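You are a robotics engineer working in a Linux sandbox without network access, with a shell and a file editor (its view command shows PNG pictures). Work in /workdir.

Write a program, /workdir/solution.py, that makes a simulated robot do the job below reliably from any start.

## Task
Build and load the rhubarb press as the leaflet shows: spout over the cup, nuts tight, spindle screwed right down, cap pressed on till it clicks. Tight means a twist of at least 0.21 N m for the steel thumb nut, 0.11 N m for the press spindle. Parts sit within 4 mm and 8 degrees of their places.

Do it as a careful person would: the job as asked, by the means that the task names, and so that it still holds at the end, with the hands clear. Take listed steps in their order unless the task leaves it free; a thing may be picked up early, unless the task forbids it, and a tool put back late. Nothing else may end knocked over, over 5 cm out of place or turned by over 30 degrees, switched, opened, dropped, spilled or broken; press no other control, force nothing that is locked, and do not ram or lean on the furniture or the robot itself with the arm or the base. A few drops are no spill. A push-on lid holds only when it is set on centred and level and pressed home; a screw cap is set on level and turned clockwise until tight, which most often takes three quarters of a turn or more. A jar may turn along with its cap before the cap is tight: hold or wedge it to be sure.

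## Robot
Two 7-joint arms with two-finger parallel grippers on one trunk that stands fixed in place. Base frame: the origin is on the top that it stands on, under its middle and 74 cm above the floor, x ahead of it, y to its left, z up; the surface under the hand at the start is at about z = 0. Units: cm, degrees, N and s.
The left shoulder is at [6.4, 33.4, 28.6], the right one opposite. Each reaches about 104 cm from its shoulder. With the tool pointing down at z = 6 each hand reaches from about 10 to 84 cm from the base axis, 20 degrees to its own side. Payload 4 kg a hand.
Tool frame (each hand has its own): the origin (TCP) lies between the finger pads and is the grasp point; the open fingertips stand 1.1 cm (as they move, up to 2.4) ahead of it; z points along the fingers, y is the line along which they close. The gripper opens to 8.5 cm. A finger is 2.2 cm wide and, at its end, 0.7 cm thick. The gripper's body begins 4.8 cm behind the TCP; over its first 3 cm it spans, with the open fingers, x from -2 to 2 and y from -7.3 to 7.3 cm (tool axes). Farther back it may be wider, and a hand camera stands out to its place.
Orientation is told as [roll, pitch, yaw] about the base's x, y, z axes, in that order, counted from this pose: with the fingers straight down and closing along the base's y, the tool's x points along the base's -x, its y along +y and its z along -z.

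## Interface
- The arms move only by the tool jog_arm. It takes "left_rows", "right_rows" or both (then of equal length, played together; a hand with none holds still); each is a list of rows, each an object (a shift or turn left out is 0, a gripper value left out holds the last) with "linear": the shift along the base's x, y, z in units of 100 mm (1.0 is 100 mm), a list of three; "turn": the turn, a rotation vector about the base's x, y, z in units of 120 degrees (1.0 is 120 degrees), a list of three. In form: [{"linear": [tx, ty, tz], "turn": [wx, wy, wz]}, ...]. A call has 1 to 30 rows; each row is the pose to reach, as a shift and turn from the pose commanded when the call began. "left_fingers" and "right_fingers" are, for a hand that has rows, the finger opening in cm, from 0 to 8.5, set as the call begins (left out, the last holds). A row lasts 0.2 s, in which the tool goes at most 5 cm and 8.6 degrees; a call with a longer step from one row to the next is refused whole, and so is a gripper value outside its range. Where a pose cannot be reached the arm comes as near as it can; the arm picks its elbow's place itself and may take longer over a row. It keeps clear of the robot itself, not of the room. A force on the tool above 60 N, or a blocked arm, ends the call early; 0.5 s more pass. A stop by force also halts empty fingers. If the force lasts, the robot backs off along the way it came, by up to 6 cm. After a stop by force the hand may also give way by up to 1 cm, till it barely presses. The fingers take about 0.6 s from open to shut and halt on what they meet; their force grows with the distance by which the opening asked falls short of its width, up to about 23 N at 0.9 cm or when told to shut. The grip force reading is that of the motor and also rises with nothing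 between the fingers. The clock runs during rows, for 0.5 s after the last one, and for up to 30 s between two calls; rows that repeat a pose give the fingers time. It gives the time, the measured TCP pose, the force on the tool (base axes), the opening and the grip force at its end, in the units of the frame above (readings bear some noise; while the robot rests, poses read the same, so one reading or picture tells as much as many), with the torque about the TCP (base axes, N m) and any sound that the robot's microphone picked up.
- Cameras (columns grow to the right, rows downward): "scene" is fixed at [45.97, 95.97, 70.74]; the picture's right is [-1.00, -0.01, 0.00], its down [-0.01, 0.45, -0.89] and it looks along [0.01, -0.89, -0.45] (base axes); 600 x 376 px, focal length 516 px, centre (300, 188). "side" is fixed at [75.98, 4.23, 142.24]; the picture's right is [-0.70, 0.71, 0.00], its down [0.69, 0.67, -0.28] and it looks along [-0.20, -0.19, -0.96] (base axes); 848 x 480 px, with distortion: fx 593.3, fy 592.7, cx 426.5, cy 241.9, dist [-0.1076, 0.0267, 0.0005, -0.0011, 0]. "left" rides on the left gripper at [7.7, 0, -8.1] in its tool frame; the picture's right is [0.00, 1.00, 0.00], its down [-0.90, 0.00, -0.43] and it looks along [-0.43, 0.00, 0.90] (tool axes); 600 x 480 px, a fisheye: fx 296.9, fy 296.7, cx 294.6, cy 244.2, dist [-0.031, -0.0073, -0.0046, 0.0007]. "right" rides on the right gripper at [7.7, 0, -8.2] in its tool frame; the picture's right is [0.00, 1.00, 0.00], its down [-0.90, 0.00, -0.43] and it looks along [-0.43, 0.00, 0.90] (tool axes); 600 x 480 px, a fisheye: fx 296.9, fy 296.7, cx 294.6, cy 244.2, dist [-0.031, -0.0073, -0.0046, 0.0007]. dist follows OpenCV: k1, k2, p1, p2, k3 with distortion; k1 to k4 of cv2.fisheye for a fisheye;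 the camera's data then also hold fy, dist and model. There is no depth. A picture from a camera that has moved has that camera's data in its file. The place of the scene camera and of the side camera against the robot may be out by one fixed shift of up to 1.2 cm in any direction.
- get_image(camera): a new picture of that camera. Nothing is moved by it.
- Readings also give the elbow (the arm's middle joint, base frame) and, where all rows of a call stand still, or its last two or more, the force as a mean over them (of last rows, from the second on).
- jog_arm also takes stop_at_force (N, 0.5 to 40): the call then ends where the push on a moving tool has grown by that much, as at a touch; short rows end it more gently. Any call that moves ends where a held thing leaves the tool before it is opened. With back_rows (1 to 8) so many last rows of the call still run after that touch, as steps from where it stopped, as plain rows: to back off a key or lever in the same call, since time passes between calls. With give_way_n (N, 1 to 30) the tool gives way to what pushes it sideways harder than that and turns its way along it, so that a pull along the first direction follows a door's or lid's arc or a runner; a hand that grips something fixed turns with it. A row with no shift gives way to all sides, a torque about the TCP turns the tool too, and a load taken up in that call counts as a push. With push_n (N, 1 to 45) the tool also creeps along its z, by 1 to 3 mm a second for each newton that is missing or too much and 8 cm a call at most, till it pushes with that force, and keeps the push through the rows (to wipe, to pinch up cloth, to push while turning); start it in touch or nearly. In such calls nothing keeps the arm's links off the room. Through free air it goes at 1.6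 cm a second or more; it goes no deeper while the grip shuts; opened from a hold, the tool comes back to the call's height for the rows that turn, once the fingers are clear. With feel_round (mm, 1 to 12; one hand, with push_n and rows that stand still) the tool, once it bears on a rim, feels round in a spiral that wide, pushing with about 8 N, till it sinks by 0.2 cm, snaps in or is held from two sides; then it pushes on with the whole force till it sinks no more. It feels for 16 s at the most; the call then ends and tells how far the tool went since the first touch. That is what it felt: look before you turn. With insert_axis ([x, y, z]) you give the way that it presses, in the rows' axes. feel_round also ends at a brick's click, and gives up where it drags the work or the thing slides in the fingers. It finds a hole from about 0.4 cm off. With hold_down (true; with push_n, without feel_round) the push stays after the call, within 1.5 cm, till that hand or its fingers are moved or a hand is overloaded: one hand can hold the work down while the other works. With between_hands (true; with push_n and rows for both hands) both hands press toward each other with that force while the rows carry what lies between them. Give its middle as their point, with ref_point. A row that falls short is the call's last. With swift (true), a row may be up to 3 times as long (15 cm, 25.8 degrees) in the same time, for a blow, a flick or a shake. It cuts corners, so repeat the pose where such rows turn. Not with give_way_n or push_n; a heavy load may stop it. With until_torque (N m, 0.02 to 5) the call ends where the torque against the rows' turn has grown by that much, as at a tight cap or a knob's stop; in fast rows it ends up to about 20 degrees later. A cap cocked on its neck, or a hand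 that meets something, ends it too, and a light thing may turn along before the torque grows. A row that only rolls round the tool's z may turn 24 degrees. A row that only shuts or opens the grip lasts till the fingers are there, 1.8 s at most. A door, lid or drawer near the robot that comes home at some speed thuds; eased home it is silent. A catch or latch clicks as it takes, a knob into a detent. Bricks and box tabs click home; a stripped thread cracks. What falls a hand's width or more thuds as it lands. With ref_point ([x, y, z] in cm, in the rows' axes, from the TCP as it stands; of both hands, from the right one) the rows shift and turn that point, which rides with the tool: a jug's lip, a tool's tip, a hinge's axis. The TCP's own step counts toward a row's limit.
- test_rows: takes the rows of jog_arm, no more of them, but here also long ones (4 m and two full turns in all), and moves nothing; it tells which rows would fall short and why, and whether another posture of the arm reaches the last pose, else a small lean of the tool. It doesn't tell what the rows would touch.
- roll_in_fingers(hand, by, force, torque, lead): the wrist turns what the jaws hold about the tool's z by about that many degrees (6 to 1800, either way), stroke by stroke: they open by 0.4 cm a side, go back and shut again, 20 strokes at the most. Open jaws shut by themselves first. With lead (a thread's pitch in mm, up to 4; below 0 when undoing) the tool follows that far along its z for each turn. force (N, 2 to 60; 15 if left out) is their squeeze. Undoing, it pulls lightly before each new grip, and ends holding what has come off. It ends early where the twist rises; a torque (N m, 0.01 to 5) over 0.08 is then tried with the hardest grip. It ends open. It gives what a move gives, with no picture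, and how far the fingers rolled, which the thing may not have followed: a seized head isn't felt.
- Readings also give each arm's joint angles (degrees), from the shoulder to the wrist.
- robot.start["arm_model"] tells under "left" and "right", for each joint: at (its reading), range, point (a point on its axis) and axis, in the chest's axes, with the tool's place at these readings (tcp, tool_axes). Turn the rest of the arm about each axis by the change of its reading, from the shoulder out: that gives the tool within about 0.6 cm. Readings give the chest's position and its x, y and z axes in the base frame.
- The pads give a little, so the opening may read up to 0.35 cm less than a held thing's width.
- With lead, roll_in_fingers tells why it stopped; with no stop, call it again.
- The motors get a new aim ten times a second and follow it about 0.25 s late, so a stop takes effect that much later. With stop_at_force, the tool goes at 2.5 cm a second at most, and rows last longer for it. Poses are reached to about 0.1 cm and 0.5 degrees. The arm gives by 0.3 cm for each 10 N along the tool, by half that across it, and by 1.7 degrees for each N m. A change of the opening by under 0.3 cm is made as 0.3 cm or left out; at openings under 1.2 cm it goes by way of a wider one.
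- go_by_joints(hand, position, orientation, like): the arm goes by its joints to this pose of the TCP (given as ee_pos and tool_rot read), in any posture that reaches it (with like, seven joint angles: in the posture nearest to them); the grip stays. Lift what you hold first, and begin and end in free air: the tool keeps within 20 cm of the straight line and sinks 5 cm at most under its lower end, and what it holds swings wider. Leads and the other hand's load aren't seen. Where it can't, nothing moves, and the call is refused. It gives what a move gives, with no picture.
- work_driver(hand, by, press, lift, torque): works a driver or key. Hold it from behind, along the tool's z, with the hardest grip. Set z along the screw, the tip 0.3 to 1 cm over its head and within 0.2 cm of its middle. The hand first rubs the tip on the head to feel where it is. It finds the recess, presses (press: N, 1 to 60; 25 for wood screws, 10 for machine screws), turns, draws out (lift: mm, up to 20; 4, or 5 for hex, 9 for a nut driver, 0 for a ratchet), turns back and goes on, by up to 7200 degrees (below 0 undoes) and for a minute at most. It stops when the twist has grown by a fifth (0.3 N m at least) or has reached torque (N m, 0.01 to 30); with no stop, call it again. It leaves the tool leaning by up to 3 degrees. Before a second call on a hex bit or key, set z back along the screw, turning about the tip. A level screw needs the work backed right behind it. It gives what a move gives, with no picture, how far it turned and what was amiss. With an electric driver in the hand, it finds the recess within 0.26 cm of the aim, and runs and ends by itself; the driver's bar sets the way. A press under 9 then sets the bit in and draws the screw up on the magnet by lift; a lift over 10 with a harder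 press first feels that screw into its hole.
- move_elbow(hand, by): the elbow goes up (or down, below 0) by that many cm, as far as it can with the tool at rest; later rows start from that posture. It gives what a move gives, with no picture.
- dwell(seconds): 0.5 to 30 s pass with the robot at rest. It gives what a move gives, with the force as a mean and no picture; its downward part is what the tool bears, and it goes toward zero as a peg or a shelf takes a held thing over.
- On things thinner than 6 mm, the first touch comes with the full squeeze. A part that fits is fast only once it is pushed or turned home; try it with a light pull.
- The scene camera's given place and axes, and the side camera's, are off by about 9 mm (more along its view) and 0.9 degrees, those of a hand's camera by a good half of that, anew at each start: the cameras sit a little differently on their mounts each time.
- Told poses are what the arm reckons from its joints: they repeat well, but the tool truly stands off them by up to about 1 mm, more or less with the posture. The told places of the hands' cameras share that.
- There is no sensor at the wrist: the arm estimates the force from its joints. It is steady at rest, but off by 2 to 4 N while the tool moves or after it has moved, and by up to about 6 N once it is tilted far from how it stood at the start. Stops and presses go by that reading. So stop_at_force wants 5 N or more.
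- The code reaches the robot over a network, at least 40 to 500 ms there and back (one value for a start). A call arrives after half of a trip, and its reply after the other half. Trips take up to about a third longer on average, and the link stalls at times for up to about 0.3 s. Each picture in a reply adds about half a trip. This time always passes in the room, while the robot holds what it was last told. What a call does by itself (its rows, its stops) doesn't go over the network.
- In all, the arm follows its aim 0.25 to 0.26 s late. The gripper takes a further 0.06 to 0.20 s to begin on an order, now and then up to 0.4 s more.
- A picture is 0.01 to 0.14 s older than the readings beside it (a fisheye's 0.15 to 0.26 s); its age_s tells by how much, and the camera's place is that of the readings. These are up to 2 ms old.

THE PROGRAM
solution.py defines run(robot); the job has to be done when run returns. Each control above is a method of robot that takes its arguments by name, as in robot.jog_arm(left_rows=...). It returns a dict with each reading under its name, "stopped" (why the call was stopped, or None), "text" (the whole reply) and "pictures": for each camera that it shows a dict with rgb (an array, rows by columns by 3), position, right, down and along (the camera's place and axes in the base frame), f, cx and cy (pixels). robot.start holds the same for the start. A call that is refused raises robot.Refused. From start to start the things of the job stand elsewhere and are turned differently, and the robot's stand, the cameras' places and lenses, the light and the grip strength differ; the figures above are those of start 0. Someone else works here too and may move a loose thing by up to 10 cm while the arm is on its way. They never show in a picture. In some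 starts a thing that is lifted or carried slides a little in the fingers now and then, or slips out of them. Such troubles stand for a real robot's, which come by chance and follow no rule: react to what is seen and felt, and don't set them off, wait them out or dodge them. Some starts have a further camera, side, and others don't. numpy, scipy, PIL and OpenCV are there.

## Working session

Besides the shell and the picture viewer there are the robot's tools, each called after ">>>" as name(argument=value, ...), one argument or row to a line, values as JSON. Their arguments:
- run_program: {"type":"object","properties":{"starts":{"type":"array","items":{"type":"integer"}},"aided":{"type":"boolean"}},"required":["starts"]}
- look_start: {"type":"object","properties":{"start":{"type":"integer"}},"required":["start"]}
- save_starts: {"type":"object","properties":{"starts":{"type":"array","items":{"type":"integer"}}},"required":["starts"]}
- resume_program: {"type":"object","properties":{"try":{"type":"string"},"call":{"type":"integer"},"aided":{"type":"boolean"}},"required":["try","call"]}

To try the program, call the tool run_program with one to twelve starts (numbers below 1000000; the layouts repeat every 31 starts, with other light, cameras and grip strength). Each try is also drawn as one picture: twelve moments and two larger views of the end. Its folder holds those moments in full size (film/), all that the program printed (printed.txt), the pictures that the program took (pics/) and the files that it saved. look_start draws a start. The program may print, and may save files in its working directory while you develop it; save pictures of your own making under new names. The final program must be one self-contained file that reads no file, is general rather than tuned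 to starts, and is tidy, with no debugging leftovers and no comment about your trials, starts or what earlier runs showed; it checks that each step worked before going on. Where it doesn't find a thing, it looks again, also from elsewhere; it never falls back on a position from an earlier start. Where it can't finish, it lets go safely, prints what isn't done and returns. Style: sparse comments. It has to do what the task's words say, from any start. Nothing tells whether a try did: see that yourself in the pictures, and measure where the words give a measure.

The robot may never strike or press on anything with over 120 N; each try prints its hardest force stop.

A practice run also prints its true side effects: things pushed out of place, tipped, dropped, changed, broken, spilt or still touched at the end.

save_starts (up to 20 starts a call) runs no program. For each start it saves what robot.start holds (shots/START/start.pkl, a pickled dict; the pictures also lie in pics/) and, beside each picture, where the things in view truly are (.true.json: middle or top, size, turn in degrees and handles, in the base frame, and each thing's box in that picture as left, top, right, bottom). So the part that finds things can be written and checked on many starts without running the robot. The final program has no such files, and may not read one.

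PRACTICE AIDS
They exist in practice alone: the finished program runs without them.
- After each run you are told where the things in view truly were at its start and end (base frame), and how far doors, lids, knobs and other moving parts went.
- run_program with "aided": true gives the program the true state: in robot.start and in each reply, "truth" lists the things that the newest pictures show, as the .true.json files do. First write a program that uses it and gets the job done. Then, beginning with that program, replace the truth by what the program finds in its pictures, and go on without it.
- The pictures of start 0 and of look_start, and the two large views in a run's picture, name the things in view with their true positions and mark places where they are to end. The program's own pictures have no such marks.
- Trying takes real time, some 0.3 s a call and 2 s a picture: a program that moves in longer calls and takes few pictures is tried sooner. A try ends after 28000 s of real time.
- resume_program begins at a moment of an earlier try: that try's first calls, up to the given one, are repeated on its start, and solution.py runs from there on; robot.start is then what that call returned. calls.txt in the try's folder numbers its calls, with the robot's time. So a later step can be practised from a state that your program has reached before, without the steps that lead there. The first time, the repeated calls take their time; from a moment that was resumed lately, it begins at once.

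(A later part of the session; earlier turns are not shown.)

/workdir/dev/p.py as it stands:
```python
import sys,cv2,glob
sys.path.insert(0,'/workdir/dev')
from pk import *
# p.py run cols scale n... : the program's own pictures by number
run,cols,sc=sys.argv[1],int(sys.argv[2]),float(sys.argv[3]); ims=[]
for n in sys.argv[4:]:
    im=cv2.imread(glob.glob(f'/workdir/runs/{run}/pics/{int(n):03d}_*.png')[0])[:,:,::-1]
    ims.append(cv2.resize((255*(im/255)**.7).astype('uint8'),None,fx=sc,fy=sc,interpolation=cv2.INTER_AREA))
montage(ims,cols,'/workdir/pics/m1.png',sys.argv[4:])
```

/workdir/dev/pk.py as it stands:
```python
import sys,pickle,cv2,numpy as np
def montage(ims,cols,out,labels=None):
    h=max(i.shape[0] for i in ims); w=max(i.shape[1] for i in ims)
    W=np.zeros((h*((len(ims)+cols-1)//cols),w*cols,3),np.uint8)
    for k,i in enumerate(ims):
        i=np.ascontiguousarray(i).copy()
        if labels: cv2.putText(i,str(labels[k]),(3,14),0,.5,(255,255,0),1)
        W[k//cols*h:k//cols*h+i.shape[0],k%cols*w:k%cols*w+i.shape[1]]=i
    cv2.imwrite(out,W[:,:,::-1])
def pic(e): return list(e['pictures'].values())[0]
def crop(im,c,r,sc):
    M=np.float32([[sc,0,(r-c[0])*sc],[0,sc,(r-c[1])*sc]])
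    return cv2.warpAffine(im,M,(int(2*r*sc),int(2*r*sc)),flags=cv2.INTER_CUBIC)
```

>>> run_program(
  starts=[175,176,177,178,179,180],
)

```text
start 175: the program ran to its end; ended at 1640 s after 632 calls; force stops 0; side effects: none; picture: runs/075_start175/film.png
truly, at the start (base frame, cm): press base middle [54.1, -35.7, 9.2], turned 135.0 degrees; juice cup middle [55.5, -14.0, 1.8], turned -130.0 degrees; juice strainer middle [61.9, -20.5, 1.3], turned 34.0 degrees; juice pan middle [74.5, -42.2, 1.1], turned 133.0 degrees; press basket middle [86.0, -52.5, 2.9], turned 136.0 degrees; rhubarb pulp bag middle [64.9, -52.3, 0.9], turned -146.0 degrees; drain disc middle [72.5, -72.9, 0.5], turned 132.0 degrees; rhubarb pulp bag middle [63.0, -67.5, 0.9], turned -121.0 degrees; press plate middle [55.8, -56.9, 1.4], turned -62.0 degrees; press beam middle [29.6, -10.9, 0.9], turned -129.0 degrees; press handle middle [23.3, -27.7, 0.7], turned 40.0 degrees; steel thumb nut middle [46.8, -22.9, 0.8], turned 66.0 degrees; steel thumb nut middle [40.1, -42.5, 0.8], turned 116.0 degrees; press spindle middle [42.3, -19.8, 1.4], turned 43.0 degrees; spindle cap middle [29.4, 0.9, 0.9], turned -137.0 degrees; rhubarb press leaflet middle [30.5, -57.3, 13.3], turned 141.0 degrees
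truly, at the end (base frame, cm): press base middle [54.1, -35.7, 9.2], turned 135.0 degrees; juice cup middle [58.4, -31.5, 2.8], turned -130.0 degrees; juice strainer middle [58.4, -31.5, 4.1], turned 10.0 degrees; juice pan middle [52.6, -37.2, 6.7], turned 137.0 degrees; press basket middle [51.6, -38.2, 8.9], turned 90.0 degrees; rhubarb pulp bag middle [51.6, -38.2, 6.9], turned -135.0 degrees; drain disc middle [51.7, -38.2, 8.2], turned 132.0 degrees; rhubarb pulp bag middle [51.7, -38.2, 9.6], turned -135.0 degrees; press plate middle [51.7, -38.3, 11.9], turned -47.0 degrees; press beam middle [51.7, -38.1, 16.7], turned 135.0 degrees; press handle middle [51.7, -38.1, 19.7], turned 39.0 degrees; steel thumb nut middle [57.5, -44.0, 18.4], turned -155.0 degrees; steel thumb nut middle [45.8, -32.3, 18.4], turned 93.0 degrees; press spindle middle [51.7, -38.1, 17.4], turned 39.0 degrees; spindle cap middle [51.7, -38.1, 21.2], turned -89.0 degrees
nut2: the fingers got no proper hold of the nut2
nut2: not where they were: nut2
spindle: not where they were: spindle
cap: the cap is not seen in the fingers
cap: the cap is not seen in the fingers
the press is built and loaded

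start 176: the program ran to its end; ended at 1553 s after 586 calls; force stops 0; side effects: none; picture: runs/075_start176/film.png
truly, at the start (base frame, cm): press base middle [46.9, -42.2, 9.2], turned -36.0 degrees; juice cup middle [51.4, -16.1, 1.8], turned 139.0 degrees; juice strainer middle [45.1, -21.0, 1.3], turned 137.0 degrees; juice pan middle [74.8, -42.4, 1.1], turned 137.0 degrees; press basket middle [85.9, -49.4, 2.9], turned -131.0 degrees; rhubarb pulp bag middle [58.6, -29.9, 0.9], turned 92.0 degrees; drain disc middle [65.0, -73.0, 0.5], turned -166.0 degrees; rhubarb pulp bag middle [75.0, -58.3, 0.9], turned 141.0 degrees; press plate middle [58.9, -55.6, 1.4], turned 177.0 degrees; press beam middle [25.1, -17.8, 0.9], turned -137.0 degrees; press handle middle [28.6, -27.5, 0.7], turned -37.0 degrees; steel thumb nut middle [53.3, -23.6, 0.8], turned 149.0 degrees; steel thumb nut middle [40.1, -28.4, 0.8], turned 126.0 degrees; press spindle middle [39.1, -12.2, 1.4], turned -27.0 degrees; spindle cap middle [28.4, -4.1, 0.9], turned 26.0 degrees; rhubarb press leaflet middle [26.9, -54.4, 13.3], turned 135.0 degrees
truly, at the end (base frame, cm): press base middle [46.9, -42.2, 9.2], turned -36.0 degrees; juice cup middle [43.4, -47.1, 2.8], turned 28.0 degrees; juice strainer middle [43.5, -47.1, 4.1], turned 70.0 degrees; juice pan middle [48.3, -40.4, 6.7], turned -36.0 degrees; press basket middle [48.9, -39.4, 8.9], turned -149.0 degrees; rhubarb pulp bag middle [48.9, -39.3, 9.6], turned 53.0 degrees; drain disc middle [49.1, -39.5, 8.2], turned -76.0 degrees; rhubarb pulp bag middle [48.9, -39.5, 6.9], turned 143.0 degrees; press plate middle [48.9, -39.5, 11.9], turned 172.0 degrees; press beam middle [49.0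, -39.4, 16.7], turned 144.0 degrees; press handle middle [49.0, -39.4, 19.7], turned -20.0 degrees; steel thumb nut middle [55.7, -44.3, 18.4], turned 111.0 degrees; steel thumb nut middle [42.3, -34.5, 18.4], turned 78.0 degrees; press spindle middle [49.0, -39.4, 17.4], turned 160.0 degrees; spindle cap middle [49.0, -39.4, 21.2], turned -101.0 degrees
bag1: not where they were: bag1
spindle: not where they were: spindle
the press is built and loaded

start 177: the program ran to its end; ended at 1360 s after 513 calls; force stops 0; side effects: none; picture: runs/075_start177/film.png
truly, at the start (base frame, cm): press base middle [52.2, -35.0, 9.2], turned 136.0 degrees; juice cup middle [55.5, -14.5, 1.8], turned 97.0 degrees; juice strainer middle [32.4, -28.7, 1.3], turned -175.0 degrees; juice pan middle [77.0, -41.7, 1.1], turned 137.0 degrees; press basket middle [82.2, -55.7, 2.9], turned 111.0 degrees; rhubarb pulp bag middle [46.0, -52.4, 0.9], turned -145.0 degrees; drain disc middle [74.9, -64.1, 0.5], turned -140.0 degrees; rhubarb pulp bag middle [68.5, -50.7, 0.9], turned 49.0 degrees; press plate middle [57.1, -55.2, 1.4], turned 113.0 degrees; press beam middle [18.9, -12.6, 0.9], turned 138.0 degrees; press handle middle [37.2, -42.2, 0.7], turned 112.0 degrees; steel thumb nut middle [45.0, -17.5, 0.8], turned -180.0 degrees; steel thumb nut middle [42.5, -22.9, 0.8], turned 148.0 degrees; press spindle middle [41.0, -8.8, 1.4], turned -5.0 degrees; spindle cap middle [31.6, -10.1, 0.9], turned 109.0 degrees; rhubarb press leaflet middle [28.7, -60.9, 13.3], turned 142.0 degrees
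truly, at the end (base frame, cm): press base middle [52.2, -35.0, 9.2], turned 136.0 degrees; juice cup middle [56.3, -30.8, 2.8], turned 67.0 degrees; juice strainer middle [56.2, -30.7, 4.1], turned -144.0 degrees; juice pan middle [50.6, -36.7, 6.7], turned 137.0 degrees; press basket middle [49.8, -37.5, 8.9], turned 68.0 degrees; rhubarb pulp bag middle [49.8, -37.5, 9.6], turned -134.0 degrees; drain disc middle [49.7, -37.5, 8.2], turned -65.0 degrees; rhubarb pulp bag middle [49.7, -37.7, 6.9], turned 46.0 degrees; press plate middle [49.7, -37.5, 11.9], turned 144.0 degrees; press beam middle [49.7, -37.5, 16.7], turned -44.0 degrees; press handle middle [49.7, -37.6, 19.7], turned 94.0 degrees; steel thumb nut middle [55.7, -43.3, 18.4], turned 152.0 degrees; steel thumb nut middle [43.8, -31.7, 18.4], turned 101.0 degrees; press spindle middle [49.7, -37.5, 17.4], turned -87.0 degrees; spindle cap middle [49.7, -37.5, 21.2], turned -16.0 degrees
the press is built and loaded

start 178: the program ran to its end; ended at 1420 s after 559 calls; force stops 0; side effects: none; picture: runs/075_start178/film.png
truly, at the start (base frame, cm): press base middle [33.5, -62.1, 9.2], turned 94.0 degrees; juice cup middle [48.3, -59.3, 1.8], turned -92.0 degrees; juice strainer middle [50.4, -69.7, 1.3], turned -91.0 degrees; juice pan middle [45.7, -82.9, 1.1], turned 78.0 degrees; press basket middle [38.5, -97.3, 2.9], turned 1.0 degrees; rhubarb pulp bag middle [16.5, -64.1, 0.9], turned -66.0 degrees; drain disc middle [27.3, -85.8, 0.5], turned 107.0 degrees; rhubarb pulp bag middle [21.1, -94.7, 0.9], turned -160.0 degrees; press plate middle [16.9, -73.9, 1.4], turned -173.0 degrees; press beam middle [39.1, -21.3, 0.9], turned -130.0 degrees;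 press handle middle [21.6, -45.5, 0.7], turned -159.0 degrees; steel thumb nut middle [40.6, -45.3, 0.8], turned -11.0 degrees; steel thumb nut middle [33.7, -43.6, 0.8], turned 79.0 degrees; press spindle middle [24.0, -31.4, 1.4], turned 141.0 degrees; spindle cap middle [48.5, -34.7, 0.9], turned -81.0 degrees; rhubarb press leaflet middle [-0.5, -61.3, 13.3], turned 93.0 degrees
truly, at the end (base frame, cm): press base middle [33.4, -62.1, 9.2], turned 94.0 degrees; juice cup middle [39.4, -61.6, 2.8], turned -162.0 degrees; juice strainer middle [39.4, -61.6, 4.1], turned -72.0 degrees; juice pan middle [31.2, -62.3, 6.7], turned 95.0 degrees; press basket middle [30.0, -62.3, 8.9], turned 73.0 degrees; rhubarb pulp bag middle [30.0, -62.4, 6.9], turned -86.0 degrees; drain disc middle [29.9, -62.3, 8.2], turned 99.0 degrees; rhubarb pulp bag middle [30.0, -62.4, 9.6], turned -176.0 degrees; press plate middle [29.9, -62.3, 11.9], turned -153.0 degrees; press beam middle [30.0, -62.3, 16.7], turned -86.0 degrees; press handle middle [30.0, -62.4, 19.7], turned 100.0 degrees; steel thumb nut middle [30.6, -70.6, 18.4], turned -48.0 degrees; steel thumb nut middle [29.3, -54.1, 18.4], turned -1.0 degrees; press spindle middle [30.0, -62.3, 17.4], turned 10.0 degrees; spindle cap middle [30.0, -62.3, 21.2], turned 163.0 degrees
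handle: the fingers got no proper hold of the handle
handle: not where they were: handle
the press is built and loaded

start 179: the program ran to its end; ended at 1654 s after 579 calls; force stops 0; side effects: none; picture: runs/075_start179/film.png
truly, at the start (base frame, cm): press base middle [22.5, -42.2, 9.2], turned -178.0 degrees; juice cup middle [35.9, -27.0, 1.8], turned -27.0 degrees; juice strainer middle [36.3, -13.4, 1.3], turned -41.0 degrees; juice pan middle [33.0, -62.9, 1.1], turned 91.0 degrees; press basket middle [39.5, -76.4, 2.9], turned -79.0 degrees; rhubarb pulp bag middle [6.7, -51.6, 0.9], turned 156.0 degrees; drain disc middle [23.5, -75.6, 0.5], turned -23.0 degrees; rhubarb pulp bag middle [38.6, -45.9, 0.9], turned -138.0 degrees; press plate middle [10.7, -60.8, 1.4], turned -82.0 degrees; press beam middle [17.1, 3.0, 0.9], turned -110.0 degrees; press handle middle [7.7, -13.6, 0.7], turned 91.0 degrees; steel thumb nut middle [24.6, -24.1, 0.8], turned -121.0 degrees; steel thumb nut middle [17.5, -19.4, 0.8], turned -117.0 degrees; press spindle middle [26.7, -16.2, 4.2], turned 95.0 degrees; spindle cap middle [24.9, 1.5, 0.9], turned -172.0 degrees; tart middle [59.8, 3.5, 1.9], turned 0.0 degrees
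truly, at the end (base frame, cm): press base middle [22.5, -42.2, 9.2], turned -178.0 degrees; juice cup middle [22.3, -36.2, 2.8], turned -10.0 degrees; juice strainer middle [22.3, -36.3, 4.1], turned -38.0 degrees; juice pan middle [22.6, -44.4, 6.7], turned -177.0 degrees; press basket middle [22.5, -45.7, 8.9], turned -155.0 degrees; rhubarb pulp bag middle [22.6, -45.7, 9.6], turned -178.0 degrees; drain disc middle [22.4, -45.8, 8.2], turned -36.0 degrees; rhubarb pulp bag middle [22.5, -45.8, 6.9], turned -179.0 degrees; press plate middle [22.5, -45.7, 11.9], turned -50.0 degrees; press beam middle [22.6, -45.8, 16.7], turned -178.0 degrees; press handle middle [22.7, -45.7, 19.7], turned -104.0 degrees; steel thumb nut middle [30.9, -45.4, 18.4], turned 172.0 degrees; steel thumb nut middle [14.3, -46.0, 18.4], turned 92.0 degrees; press spindle middle [22.6, -45.8, 17.4], turned -103.0 degrees; spindle cap middle [22.6, -45.8, 21.2], turned 100.0 degrees
plate: the fingers got no proper hold of the plate
plate: not where they were: plate
the press is built and loaded

start 180: the program ran to its end; ended at 1315 s after 512 calls; force stops 0; side effects: none; picture: runs/075_start180/film.png
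truly, at the start (base frame, cm): press base middle [50.9, -24.4, 9.2], turned 57.0 degrees; juice cup middle [42.9, -8.5, 1.8], turned 141.0 degrees; juice strainer middle [40.3, 3.1, 1.3], turned -163.0 degrees; juice pan middle [68.0, -34.7, 1.1], turned 133.0 degrees; press basket middle [78.7, -42.1, 2.9], turned 139.0 degrees; rhubarb pulp bag middle [58.4, -47.9, 0.9], turned -133.0 degrees; drain disc middle [63.8, -58.3, 0.5], turned 62.0 degrees; rhubarb pulp bag middle [37.4, -43.0, 0.9], turned 11.0 degrees; press plate middle [47.3, -52.5, 1.4], turned 76.0 degrees; press beam middle [17.0, -4.5, 0.9], turned -110.0 degrees; press handle middle [26.6, -28.9, 0.7], turned 109.0 degrees; steel thumb nut middle [34.1, -16.8, 0.8], turned 123.0 degrees; steel thumb nut middle [30.4, -21.9, 0.8], turned 141.0 degrees; press spindle middle [32.6, -6.5, 4.2], turned 114.0 degrees; spindle cap middle [34.5, 8.9, 0.9], turned 47.0 degrees; rhubarb press leaflet middle [32.4, -62.6, 13.3], turned 139.0 degrees
truly, at the end (base frame, cm): press base middle [50.9, -24.4, 9.2], turned 57.0 degrees; juice cup middle [56.0, -27.7, 2.8], turned 169.0 degrees; juice strainer middle [56.1, -27.6, 4.1], turned -166.0 degrees; juice pan middle [49.1, -23.3, 6.7], turned 58.0 degrees; press basket middle [48.0, -22.6, 8.9], turned 124.0 degrees; rhubarb pulp bag middle [47.9, -22.6, 6.9], turned -123.0 degrees; drain disc middle [48.0, -22.5, 8.2], turned 139.0 degrees; rhubarb pulp bag middle [48.0, -22.5, 9.6], turned 57.0 degrees; press plate middle [48.0, -22.6, 11.9], turned 149.0 degrees; press beam middle [47.9, -22.6, 16.7], turned -123.0 degrees; press handle middle [47.9, -22.6, 19.7], turned -121.0 degrees; steel thumb nut middle [52.5, -15.6, 18.4], turned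 115.0 degrees; steel thumb nut middle [43.5, -29.5, 18.4], turned 98.0 degrees; press spindle middle [47.9, -22.6, 17.4], turned 60.0 degrees; spindle cap middle [47.9, -22.6, 21.2], turned -14.0 degrees
the press is built and loaded
```

```bash
cd /workdir && python3 dev/verify.py <<'EOF'
: press base middle [54.1, -35.7, 9.2], turned 135.0 degrees; juice cup middle [58.4, -31.5, 2.8], turned -130.0 degrees; juice strainer middle [58.4, -31.5, 4.1], turned 10.0 degrees; juice pan middle [52.6, -37.2, 6.7], turned 137.0 degrees; press basket middle [51.6, -38.2, 8.9], turned 90.0 degrees; rhubarb pulp bag middle [51.6, -38.2, 6.9], turned -135.0 degrees; drain disc middle [51.7, -38.2, 8.2], turned 132.0 degrees; rhubarb pulp bag middle [51.7, -38.2, 9.6], turned -135.0 degrees; press plate middle [51.7, -38.3, 11.9], turned -47.0 degrees; press beam middle [51.7, -38.1, 16.7], turned 135.0 degrees; press handle middle [51.7, -38.1, 19.7], turned 39.0 degrees; steel thumb nut middle [57.5, -44.0, 18.4], turned -155.0 degrees; steel thumb nut middle [45.8, -32.3, 18.4], turned 93.0 degrees; press spindle middle [51.7, -38.1, 17.4], turned 39.0 degrees; spindle cap middle [51.7, -38.1, 21.2], turned -89.0 degrees
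: press base middle [46.9, -42.2, 9.2], turned -36.0 degrees; juice cup middle [43.4, -47.1, 2.8], turned 28.0 degrees; juice strainer middle [43.5, -47.1, 4.1], turned 70.0 degrees; juice pan middle [48.3, -40.4, 6.7], turned -36.0 degrees; press basket middle [48.9, -39.4, 8.9], turned -149.0 degrees; rhubarb pulp bag middle [48.9, -39.3, 9.6], turned 53.0 degrees; drain disc middle [49.1, -39.5, 8.2], turned -76.0 degrees; rhubarb pulp bag middle [48.9, -39.5, 6.9], turned 143.0 degrees; press plate middle [48.9, -39.5, 11.9], turned 172.0 degrees; press beam middle [49.0, -39.4, 16.7], turned 144.0 degrees; press handle middle [49.0, -39.4, 19.7], turned -20.0 degrees; steel thumb nut middle [55.7, -44.3, 18.4], turned 111.0 degrees; steel thumb nut middle [42.3, -34.5, 18.4], turned 78.0 degrees; press spindle middle [49.0, -39.4, 17.4], turned 160.0 degrees; spindle cap middle [49.0, -39.4, 21.2], turned -101.0 degrees
: press base middle [52.2, -35.0, 9.2], turned 136.0 degrees; juice cup middle [56.3, -30.8, 2.8], turned 67.0 degrees; juice strainer middle [56.2, -30.7, 4.1], turned -144.0 degrees; juice pan middle [50.6, -36.7, 6.7], turned 137.0 degrees; press basket middle [49.8, -37.5, 8.9], turned 68.0 degrees; rhubarb pulp bag middle [49.8, -37.5, 9.6], turned -134.0 degrees; drain disc middle [49.7, -37.5, 8.2], turned -65.0 degrees; rhubarb pulp bag middle [49.7, -37.7, 6.9], turned 46.0 degrees; press plate middle [49.7, -37.5, 11.9], turned 144.0 degrees; press beam middle [49.7, -37.5, 16.7], turned -44.0 degrees; press handle middle [49.7, -37.6, 19.7], turned 94.0 degrees; steel thumb nut middle [55.7, -43.3, 18.4], turned 152.0 degrees; steel thumb nut middle [43.8, -31.7, 18.4], turned 101.0 degrees; press spindle middle [49.7, -37.5, 17.4], turned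 -87.0 degrees; spindle cap middle [49.7, -37.5, 21.2], turned -16.0 degrees
: press base middle [33.4, -62.1, 9.2], turned 94.0 degrees; juice cup middle [39.4, -61.6, 2.8], turned -162.0 degrees; juice strainer middle [39.4, -61.6, 4.1], turned -72.0 degrees; juice pan middle [31.2, -62.3, 6.7], turned 95.0 degrees; press basket middle [30.0, -62.3, 8.9], turned 73.0 degrees; rhubarb pulp bag middle [30.0, -62.4, 6.9], turned -86.0 degrees; drain disc middle [29.9, -62.3, 8.2], turned 99.0 degrees; rhubarb pulp bag middle [30.0, -62.4, 9.6], turned -176.0 degrees; press plate middle [29.9, -62.3, 11.9], turned -153.0 degrees; press beam middle [30.0, -62.3, 16.7], turned -86.0 degrees; press handle middle [30.0, -62.4, 19.7], turned 100.0 degrees; steel thumb nut middle [30.6, -70.6, 18.4], turned -48.0 degrees; steel thumb nut middle [29.3, -54.1, 18.4], turned -1.0 degrees; press spindle middle [30.0, -62.3, 17.4], turned 10.0 degrees; spindle cap middle [30.0, -62.3, 21.2], turned 163.0 degrees
: press base middle [22.5, -42.2, 9.2], turned -178.0 degrees; juice cup middle [22.3, -36.2, 2.8], turned -10.0 degrees; juice strainer middle [22.3, -36.3, 4.1], turned -38.0 degrees; juice pan middle [22.6, -44.4, 6.7], turned -177.0 degrees; press basket middle [22.5, -45.7, 8.9], turned -155.0 degrees; rhubarb pulp bag middle [22.6, -45.7, 9.6], turned -178.0 degrees; drain disc middle [22.4, -45.8, 8.2], turned -36.0 degrees; rhubarb pulp bag middle [22.5, -45.8, 6.9], turned -179.0 degrees; press plate middle [22.5, -45.7, 11.9], turned -50.0 degrees; press beam middle [22.6, -45.8, 16.7], turned -178.0 degrees; press handle middle [22.7, -45.7, 19.7], turned -104.0 degrees; steel thumb nut middle [30.9, -45.4, 18.4], turned 172.0 degrees; steel thumb nut middle [14.3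, -46.0, 18.4], turned 92.0 degrees; press spindle middle [22.6, -45.8, 17.4], turned -103.0 degrees; spindle cap middle [22.6, -45.8, 21.2], turned 100.0 degrees
: press base middle [50.9, -24.4, 9.2], turned 57.0 degrees; juice cup middle [56.0, -27.7, 2.8], turned 169.0 degrees; juice strainer middle [56.1, -27.6, 4.1], turned -166.0 degrees; juice pan middle [49.1, -23.3, 6.7], turned 58.0 degrees; press basket middle [48.0, -22.6, 8.9], turned 124.0 degrees; rhubarb pulp bag middle [47.9, -22.6, 6.9], turned -123.0 degrees; drain disc middle [48.0, -22.5, 8.2], turned 139.0 degrees; rhubarb pulp bag middle [48.0, -22.5, 9.6], turned 57.0 degrees; press plate middle [48.0, -22.6, 11.9], turned 149.0 degrees; press beam middle [47.9, -22.6, 16.7], turned -123.0 degrees; press handle middle [47.9, -22.6, 19.7], turned -121.0 degrees; steel thumb nut middle [52.5, -15.6, 18.4], turned 115.0 degrees; steel thumb nut middle [43.5, -29.5, 18.4], turned 98.0 degrees; press spindle middle [47.9, -22.6, 17.4], turned 60.0 degrees; spindle cap middle [47.9, -22.6, 21.2], turned -14.0 degrees
EOF
L=$(ls runs/075_start175/pics | grep png | sed 's/_.*//' | tail -16); python3 dev/p.py 075_start175 4 0.55 $L
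```

```text
14 parts; worst xy 0.15 (press plate), z 0.00, turn 2
14 parts; worst xy 0.19 (drain disc), z 0.00, turn 1
14 parts; worst xy 0.19 (rhubarb pulp bag), z 0.00, turn 1
14 parts; worst xy 0.12 (steel thumb nut), z 0.00, turn 2
14 parts; worst xy 0.24 (drain disc), z 0.00, turn 1
14 parts; worst xy 0.21 (juice strainer), z 0.00, turn 1
```

View /workdir/pics/m1.png

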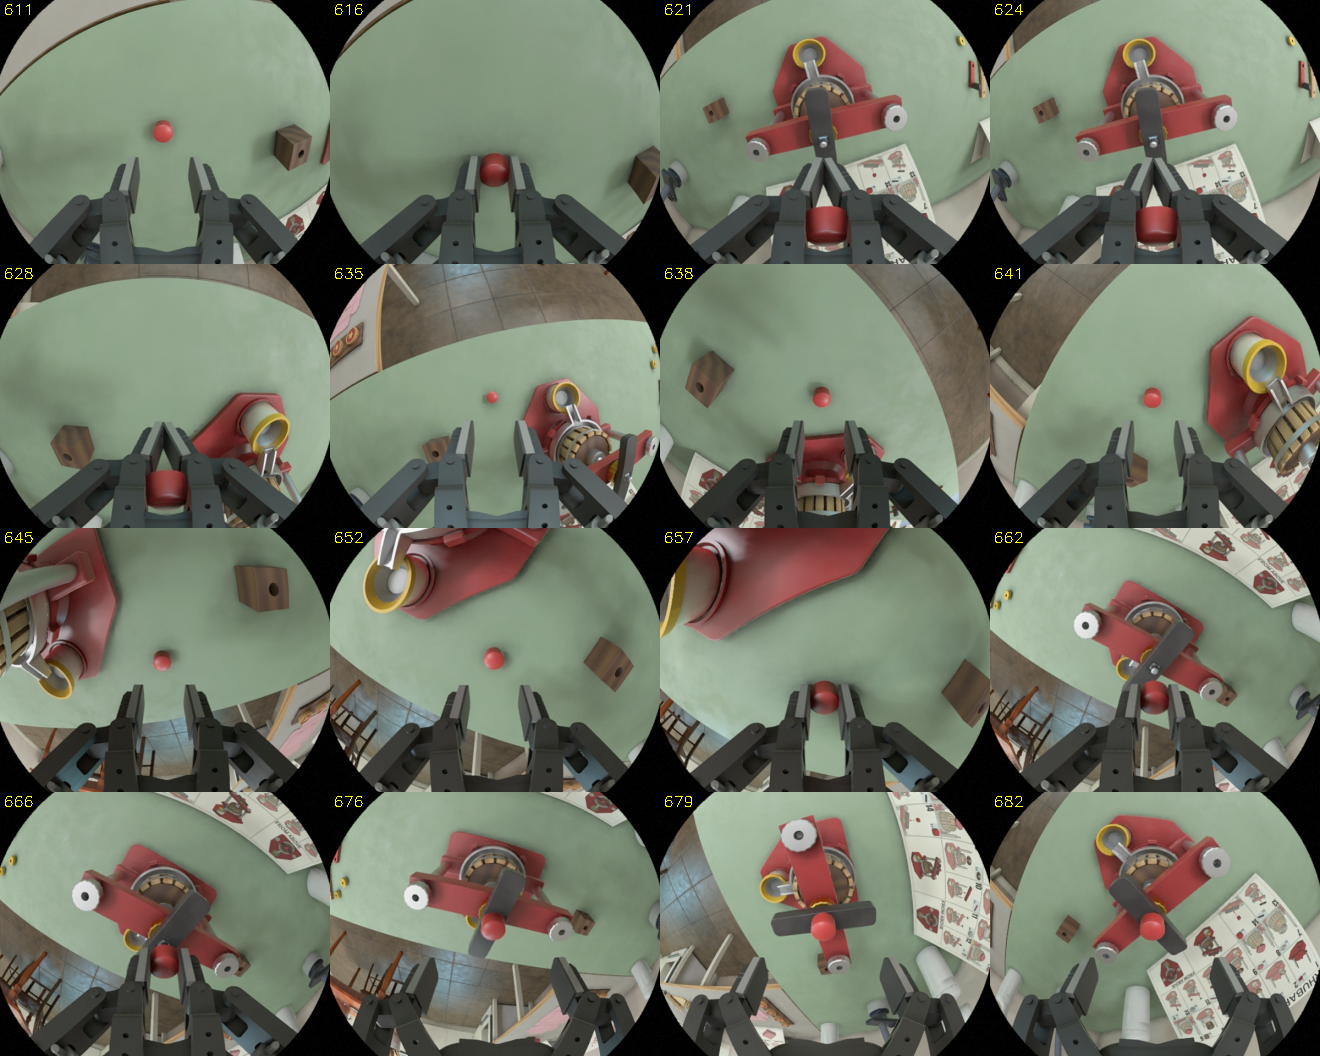

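View /workdir/runs/075_start179/film.png

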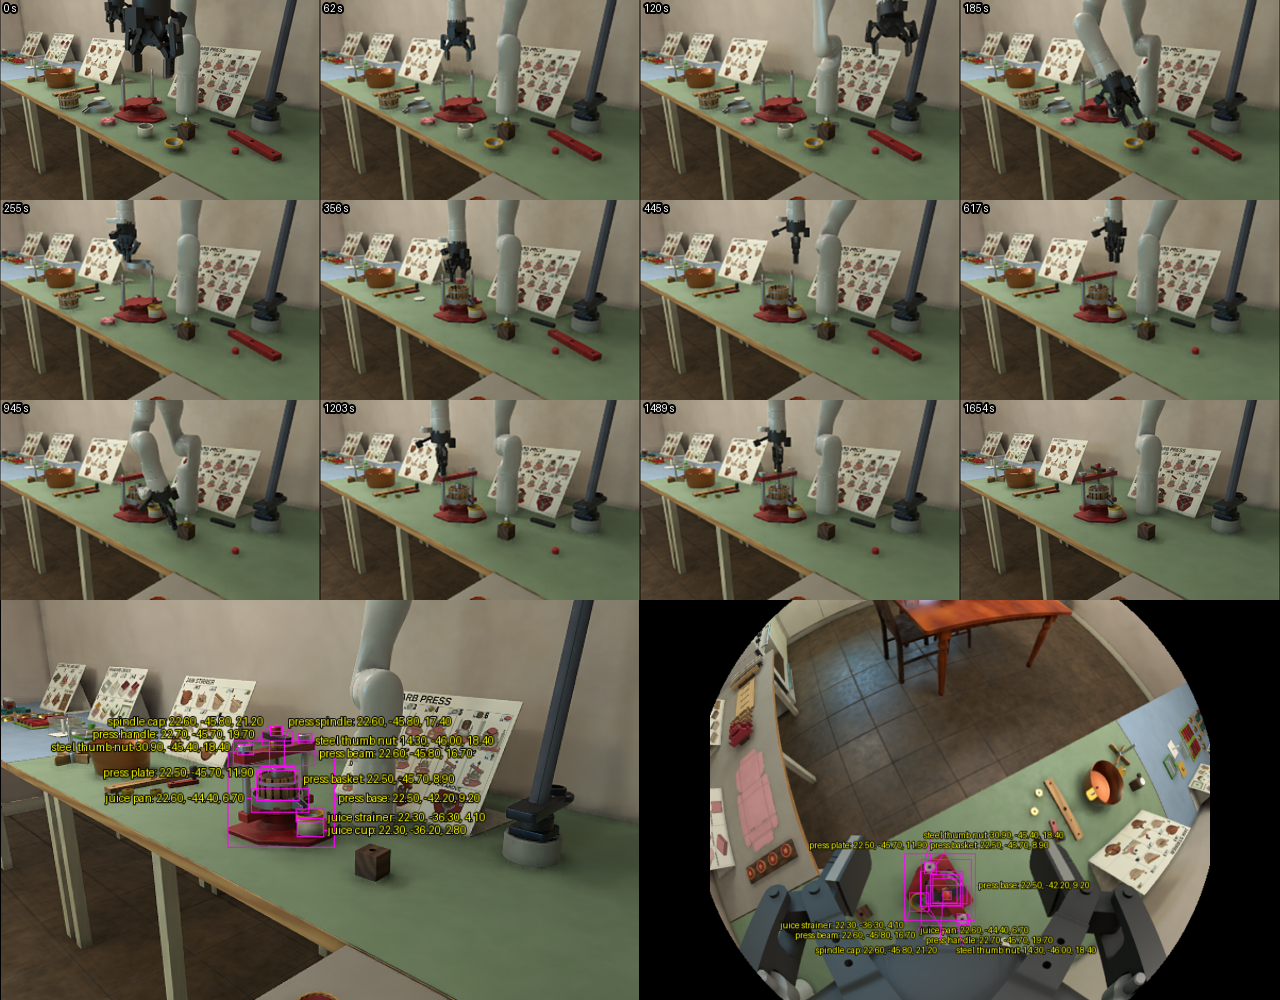

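>>> run_program(
  starts=[181,182,183,184,185,186],
)

```text
start 181: the program ran to its end; ended at 1663 s after 627 calls; force stops 0; side effects: none; picture: runs/076_start181/film.png
truly, at the start (base frame, cm): press base middle [54.1, -35.7, 9.2], turned 135.0 degrees; juice cup middle [52.7, -13.3, 1.8], turned 108.0 degrees; juice strainer middle [63.1, -22.8, 1.3], turned -75.0 degrees; juice pan middle [75.8, -43.5, 1.1], turned 137.0 degrees; press basket middle [87.8, -50.0, 2.9], turned 143.0 degrees; rhubarb pulp bag middle [67.7, -54.2, 0.9], turned -137.0 degrees; drain disc middle [73.0, -61.3, 0.5], turned 164.0 degrees; rhubarb pulp bag middle [64.0, -70.3, 0.9], turned -33.0 degrees; press plate middle [57.5, -58.7, 1.4], turned 38.0 degrees; press beam middle [31.7, 1.9, 0.9], turned -45.0 degrees; press handle middle [23.5, -19.9, 0.7], turned -36.0 degrees; steel thumb nut middle [44.5, -23.7, 0.8], turned 127.0 degrees; steel thumb nut middle [33.8, -38.9, 0.8], turned -145.0 degrees; press spindle middle [44.0, -8.7, 1.4], turned 45.0 degrees; spindle cap middle [43.6, 1.8, 0.9], turned 107.0 degrees; rhubarb press leaflet middle [30.9, -61.6, 13.3], turned 131.0 degrees
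truly, at the end (base frame, cm): press base middle [54.1, -35.7, 9.2], turned 135.0 degrees; juice cup middle [58.4, -31.4, 2.8], turned 122.0 degrees; juice strainer middle [58.3, -31.4, 4.1], turned -76.0 degrees; juice pan middle [52.7, -37.2, 6.7], turned 134.0 degrees; press basket middle [51.6, -38.2, 8.9], turned 137.0 degrees; rhubarb pulp bag middle [51.8, -38.2, 6.9], turned -134.0 degrees; drain disc middle [51.7, -38.1, 8.2], turned 148.0 degrees; rhubarb pulp bag middle [51.7, -38.2, 9.6], turned -45.0 degrees; press plate middle [51.6, -38.2, 11.9], turned 68.0 degrees; press beam middle [51.7, -38.2, 16.7], turned -45.0 degrees; press handle middle [51.7, -38.2, 19.7], turned -61.0 degrees; steel thumb nut middle [45.8, -32.3, 18.4], turned 101.0 degrees; steel thumb nut middle [57.5, -44.0, 18.4], turned 178.0 degrees; press spindle middle [51.7, -38.2, 17.4], turned 28.0 degrees; spindle cap middle [51.7, -38.2, 21.2], turned 124.0 degrees
strainer: the fingers got no proper hold of the strainer
strainer: not where they were: strainer
cap: the cap ends -0.5 cm off its height
cap: the cap ends -0.5 cm off its height
the press is built and loaded

start 182: the program ran to its end; ended at 1915 s after 668 calls; force stops 0; side effects: none; picture: runs/076_start182/film.png
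truly, at the start (base frame, cm): press base middle [51.2, -37.1, 9.2], turned 42.0 degrees; juice cup middle [59.7, -18.2, 1.8], turned -97.0 degrees; juice strainer middle [30.3, 0.6, 1.3], turned -95.0 degrees; juice pan middle [77.4, -43.3, 1.1], turned 141.0 degrees; press basket middle [90.7, -49.6, 2.9], turned 135.0 degrees; rhubarb pulp bag middle [65.5, -50.0, 0.9], turned 164.0 degrees; drain disc middle [72.1, -74.6, 0.5], turned 51.0 degrees; rhubarb pulp bag middle [67.7, -62.1, 0.9], turned 14.0 degrees; press plate middle [58.5, -56.3, 1.4], turned -40.0 degrees; press beam middle [25.0, -9.3, 0.9], turned 144.0 degrees; press handle middle [18.9, -23.5, 0.7], turned -55.0 degrees; steel thumb nut middle [49.4, -15.5, 0.8], turned 131.0 degrees; steel thumb nut middle [41.9, -25.7, 0.8], turned 65.0 degrees; press spindle middle [40.3, -12.7, 1.4], turned 98.0 degrees; spindle cap middle [45.5, -1.1, 0.9], turned 120.0 degrees; rhubarb press leaflet middle [38.0, -60.8, 13.3], turned 140.0 degrees
truly, at the end (base frame, cm): press base middle [51.2, -37.1, 9.2], turned 42.0 degrees; juice cup middle [55.4, -41.5, 2.8], turned -145.0 degrees; juice strainer middle [55.4, -41.5, 4.1], turned -173.0 degrees; juice pan middle [49.8, -35.4, 6.7], turned 43.0 degrees; press basket middle [48.9, -34.6, 8.9], turned 157.0 degrees; rhubarb pulp bag middle [48.9, -34.6, 9.6], turned -138.0 degrees; drain disc middle [48.8, -34.5, 8.2], turned 48.0 degrees; rhubarb pulp bag middle [48.8, -34.5, 6.9], turned 42.0 degrees; press plate middle [49.0, -34.5, 11.9], turned -47.0 degrees; press beam middle [48.9, -34.4, 16.7], turned 42.0 degrees; press handle middle [48.9, -34.3, 19.7], turned -122.0 degrees; steel thumb nut middle [42.7, -40.1, 18.4], turned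 103.0 degrees; steel thumb nut middle [55.0, -28.9, 18.4], turned 9.0 degrees; press spindle middle [48.9, -34.4, 17.4], turned -122.0 degrees; spindle cap middle [48.9, -34.4, 21.2], turned 11.0 degrees
plate: the plate slipped out of the fingers
spindle: the spindle slipped out of the fingers
spindle: not where they were: spindle
the press is built and loaded

start 183: the program ran to its end; ended at 1512 s after 577 calls; force stops 0; side effects: none; picture: runs/076_start183/film.png
truly, at the start (base frame, cm): press base middle [44.3, -33.4, 9.2], turned 44.0 degrees; juice cup middle [43.2, -7.1, 1.8], turned -134.0 degrees; juice strainer middle [61.1, -22.6, 1.3], turned 86.0 degrees; juice pan middle [69.9, -34.8, 1.1], turned 117.0 degrees; press basket middle [85.5, -41.8, 2.9], turned -100.0 degrees; rhubarb pulp bag middle [66.8, -59.5, 0.9], turned 129.0 degrees; drain disc middle [75.8, -51.1, 0.5], turned -140.0 degrees; rhubarb pulp bag middle [59.5, -43.3, 0.9], turned -31.0 degrees; press plate middle [53.5, -58.0, 1.4], turned -30.0 degrees; press beam middle [6.2, -17.0, 0.9], turned -31.0 degrees; press handle middle [28.5, -20.8, 0.7], turned -135.0 degrees; steel thumb nut middle [41.3, -14.4, 0.8], turned 22.0 degrees; steel thumb nut middle [20.4, -18.3, 0.8], turned -157.0 degrees; press spindle middle [26.2, -4.4, 1.4], turned 137.0 degrees; spindle cap middle [29.7, 2.8, 0.9], turned 153.0 degrees; rhubarb press leaflet middle [24.1, -56.4, 13.3], turned 139.0 degrees
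truly, at the end (base frame, cm): press base middle [44.4, -33.4, 9.2], turned 44.0 degrees; juice cup middle [48.6, -37.7, 2.8], turned -75.0 degrees; juice strainer middle [48.6, -37.8, 4.1], turned 85.0 degrees; juice pan middle [42.9, -31.8, 6.7], turned 45.0 degrees; press basket middle [41.9, -30.8, 8.9], turned -45.0 degrees; rhubarb pulp bag middle [42.0, -30.9, 9.6], turned 134.0 degrees; drain disc middle [41.9, -31.0, 8.2], turned -63.0 degrees; rhubarb pulp bag middle [41.9, -30.9, 6.9], turned -46.0 degrees; press plate middle [42.0, -30.9, 11.9], turned 29.0 degrees; press beam middle [41.9, -30.9, 16.7], turned -136.0 degrees; press handle middle [42.0, -30.9, 19.7], turned -150.0 degrees; steel thumb nut middle [47.9, -25.1, 18.4], turned 86.0 degrees; steel thumb nut middle [35.9, -36.6, 18.4], turned 146.0 degrees; press spindle middle [41.9, -30.9, 17.4], turned 121.0 degrees; spindle cap middle [41.9, -30.9, 21.2], turned 150.0 degrees
nut1: the thread of the nut1 has not caught
the press is built and loaded

start 184: the program ran to its end; ended at 1489 s after 548 calls; force stops 0; side effects: none; picture: runs/076_start184/film.png
truly, at the start (base frame, cm): press base middle [44.8, -39.6, 9.2], turned -131.0 degrees; juice cup middle [57.6, -17.8, 1.8], turned 61.0 degrees; juice strainer middle [48.3, -0.9, 1.3], turned -127.0 degrees; juice pan middle [70.0, -31.0, 1.1], turned 89.0 degrees; press basket middle [85.6, -47.5, 2.9], turned 158.0 degrees; rhubarb pulp bag middle [62.4, -49.9, 0.9], turned 111.0 degrees; drain disc middle [73.9, -52.2, 0.5], turned -116.0 degrees; rhubarb pulp bag middle [68.7, -61.6, 0.9], turned 64.0 degrees; press plate middle [53.9, -55.3, 1.4], turned 28.0 degrees; press beam middle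 [23.7, -17.2, 0.9], turned 115.0 degrees; press handle middle [33.7, 0.7, 0.7], turned 114.0 degrees; steel thumb nut middle [41.7, -23.0, 0.8], turned -36.0 degrees; steel thumb nut middle [33.6, -26.7, 0.8], turned -130.0 degrees; press spindle middle [43.3, -12.3, 1.4], turned 41.0 degrees; spindle cap middle [38.4, 6.3, 0.9], turned -154.0 degrees; rhubarb press leaflet middle [33.5, -65.9, 13.3], turned 122.0 degrees
truly, at the end (base frame, cm): press base middle [44.8, -39.6, 9.2], turned -131.0 degrees; juice cup middle [40.4, -35.6, 2.8], turned 126.0 degrees; juice strainer middle [40.4, -35.5, 4.1], turned -138.0 degrees; juice pan middle [46.6, -41.0, 6.7], turned -131.0 degrees; press basket middle [47.4, -41.9, 8.9], turned -153.0 degrees; rhubarb pulp bag middle [47.4, -41.8, 9.6], turned 139.0 degrees; drain disc middle [47.4, -41.9, 8.2], turned -127.0 degrees; rhubarb pulp bag middle [47.5, -41.9, 6.9], turned 49.0 degrees; press plate middle [47.6, -41.9, 11.9], turned 89.0 degrees; press beam middle [47.5, -41.8, 16.7], turned 49.0 degrees; press handle middle [47.5, -41.8, 19.7], turned 37.0 degrees; steel thumb nut middle [52.9, -35.6, 18.4], turned -102.0 degrees; steel thumb nut middle [42.1, -48.2, 18.4], turned 100.0 degrees; press spindle middle [47.5, -41.8, 17.4], turned 125.0 degrees; spindle cap middle [47.5, -41.8, 21.2], turned 75.0 degrees
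plate: the fingers got no proper hold of the plate
plate: not where they were: plate
the press is built and loaded

start 185: the program ran to its end; ended at 1529 s after 521 calls; force stops 0; side effects: none; picture: runs/076_start185/film.png
truly, at the start (base frame, cm): press base middle [62.7, -28.5, 9.2], turned 133.0 degrees; juice cup middle [63.0, -7.6, 1.8], turned -141.0 degrees; juice strainer middle [50.2, -1.4, 1.3], turned -141.0 degrees; juice pan middle [80.8, -35.4, 1.1], turned 137.0 degrees; press basket middle [95.7, -41.2, 2.9], turned -35.0 degrees; rhubarb pulp bag middle [53.2, -42.7, 0.9], turned -151.0 degrees; drain disc middle [74.1, -51.1, 0.5], turned 179.0 degrees; rhubarb pulp bag middle [83.8, -56.2, 0.9], turned -153.0 degrees; press plate middle [44.6, -34.8, 1.4], turned 46.0 degrees; press beam middle [26.0, -3.4, 0.9], turned -122.0 degrees; press handle middle [39.3, -28.6, 0.7], turned 42.0 degrees; steel thumb nut middle [55.5, -12.1, 0.8], turned 160.0 degrees; steel thumb nut middle [48.4, -16.7, 0.8], turned -96.0 degrees; press spindle middle [34.6, -11.7, 1.4], turned 123.0 degrees; spindle cap middle [48.7, 7.6, 0.9], turned 14.0 degrees; rhubarb press leaflet middle [37.6, -52.2, 13.3], turned 134.0 degrees
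truly, at the end (base frame, cm): press base middle [62.7, -28.5, 9.2], turned 133.0 degrees; juice cup middle [67.1, -24.5, 2.8], turned -143.0 degrees; juice strainer middle [67.1, -24.5, 4.1], turned 171.0 degrees; juice pan middle [61.1, -30.0, 6.7], turned 134.0 degrees; press basket middle [60.1, -31.0, 8.9], turned 25.0 degrees; rhubarb pulp bag middle [60.2, -30.9, 9.6], turned -137.0 degrees; drain disc middle [60.2, -30.9, 8.2], turned -122.0 degrees; rhubarb pulp bag middle [60.0, -30.9, 6.9], turned -48.0 degrees; press plate middle [60.2, -30.9, 11.9], turned 14.0 degrees; press beam middle [60.2, -30.9, 16.7], turned 133.0 degrees; press handle middle [60.2, -31.0, 19.7], turned 0.0 degrees; steel thumb nut middle [54.5, -24.8, 18.4], turned 118.0 degrees; steel thumb nut middle [65.8, -36.9, 18.4], turned 180.0 degrees; press spindle middle [60.2, -30.9, 17.4], turned 90.0 degrees; spindle cap middle [60.2, -30.9, 21.2], turned -108.0 degrees
the press is built and loaded

start 186: the program ran to its end; ended at 1390 s after 532 calls; force stops 0; side effects: none; picture: runs/076_start186/film.png
truly, at the start (base frame, cm): press base middle [46.7, -28.9, 9.2], turned 135.0 degrees; juice cup middle [55.0, -15.1, 1.8], turned 80.0 degrees; juice strainer middle [38.6, 0.1, 1.3], turned 140.0 degrees; juice pan middle [68.7, -35.0, 1.1], turned -137.0 degrees; press basket middle [81.2, -41.6, 2.9], turned 146.0 degrees; rhubarb pulp bag middle [61.4, -44.9, 0.9], turned 146.0 degrees; drain disc middle [63.3, -65.4, 0.5], turned 34.0 degrees; rhubarb pulp bag middle [34.0, -38.9, 0.9], turned 35.0 degrees; press plate middle [51.6, -50.1, 1.4], turned -123.0 degrees; press beam middle [19.4, 2.7, 0.9], turned 26.0 degrees; press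 handle middle [20.8, -26.4, 0.7], turned -55.0 degrees; steel thumb nut middle [31.0, -16.7, 0.8], turned -29.0 degrees; steel thumb nut middle [29.0, -23.1, 0.8], turned -8.0 degrees; press spindle middle [40.4, -12.4, 1.4], turned 99.0 degrees; spindle cap middle [34.7, 5.5, 0.9], turned 128.0 degrees; rhubarb press leaflet middle [28.1, -53.9, 13.3], turned 135.0 degrees
truly, at the end (base frame, cm): press base middle [46.7, -28.9, 9.2], turned 135.0 degrees; juice cup middle [51.1, -24.7, 2.8], turned 64.0 degrees; juice strainer middle [51.2, -24.7, 4.1], turned 80.0 degrees; juice pan middle [45.2, -30.4, 6.7], turned 135.0 degrees; press basket middle [44.2, -31.4, 8.9], turned -156.0 degrees; rhubarb pulp bag middle [44.2, -31.4, 9.6], turned 134.0 degrees; drain disc middle [44.2, -31.4, 8.2], turned 67.0 degrees; rhubarb pulp bag middle [44.2, -31.4, 6.9], turned 45.0 degrees; press plate middle [44.2, -31.4, 11.9], turned -109.0 degrees; press beam middle [44.2, -31.3, 16.7], turned -45.0 degrees; press handle middle [44.2, -31.3, 19.7], turned -104.0 degrees; steel thumb nut middle [50.1, -37.3, 18.4], turned 1.0 degrees; steel thumb nut middle [38.4, -25.5, 18.4], turned -121.0 degrees; press spindle middle [44.2, -31.3, 17.4], turned 76.0 degrees; spindle cap middle [44.2, -31.3, 21.2], turned 112.0 degrees
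the press is built and loaded
```

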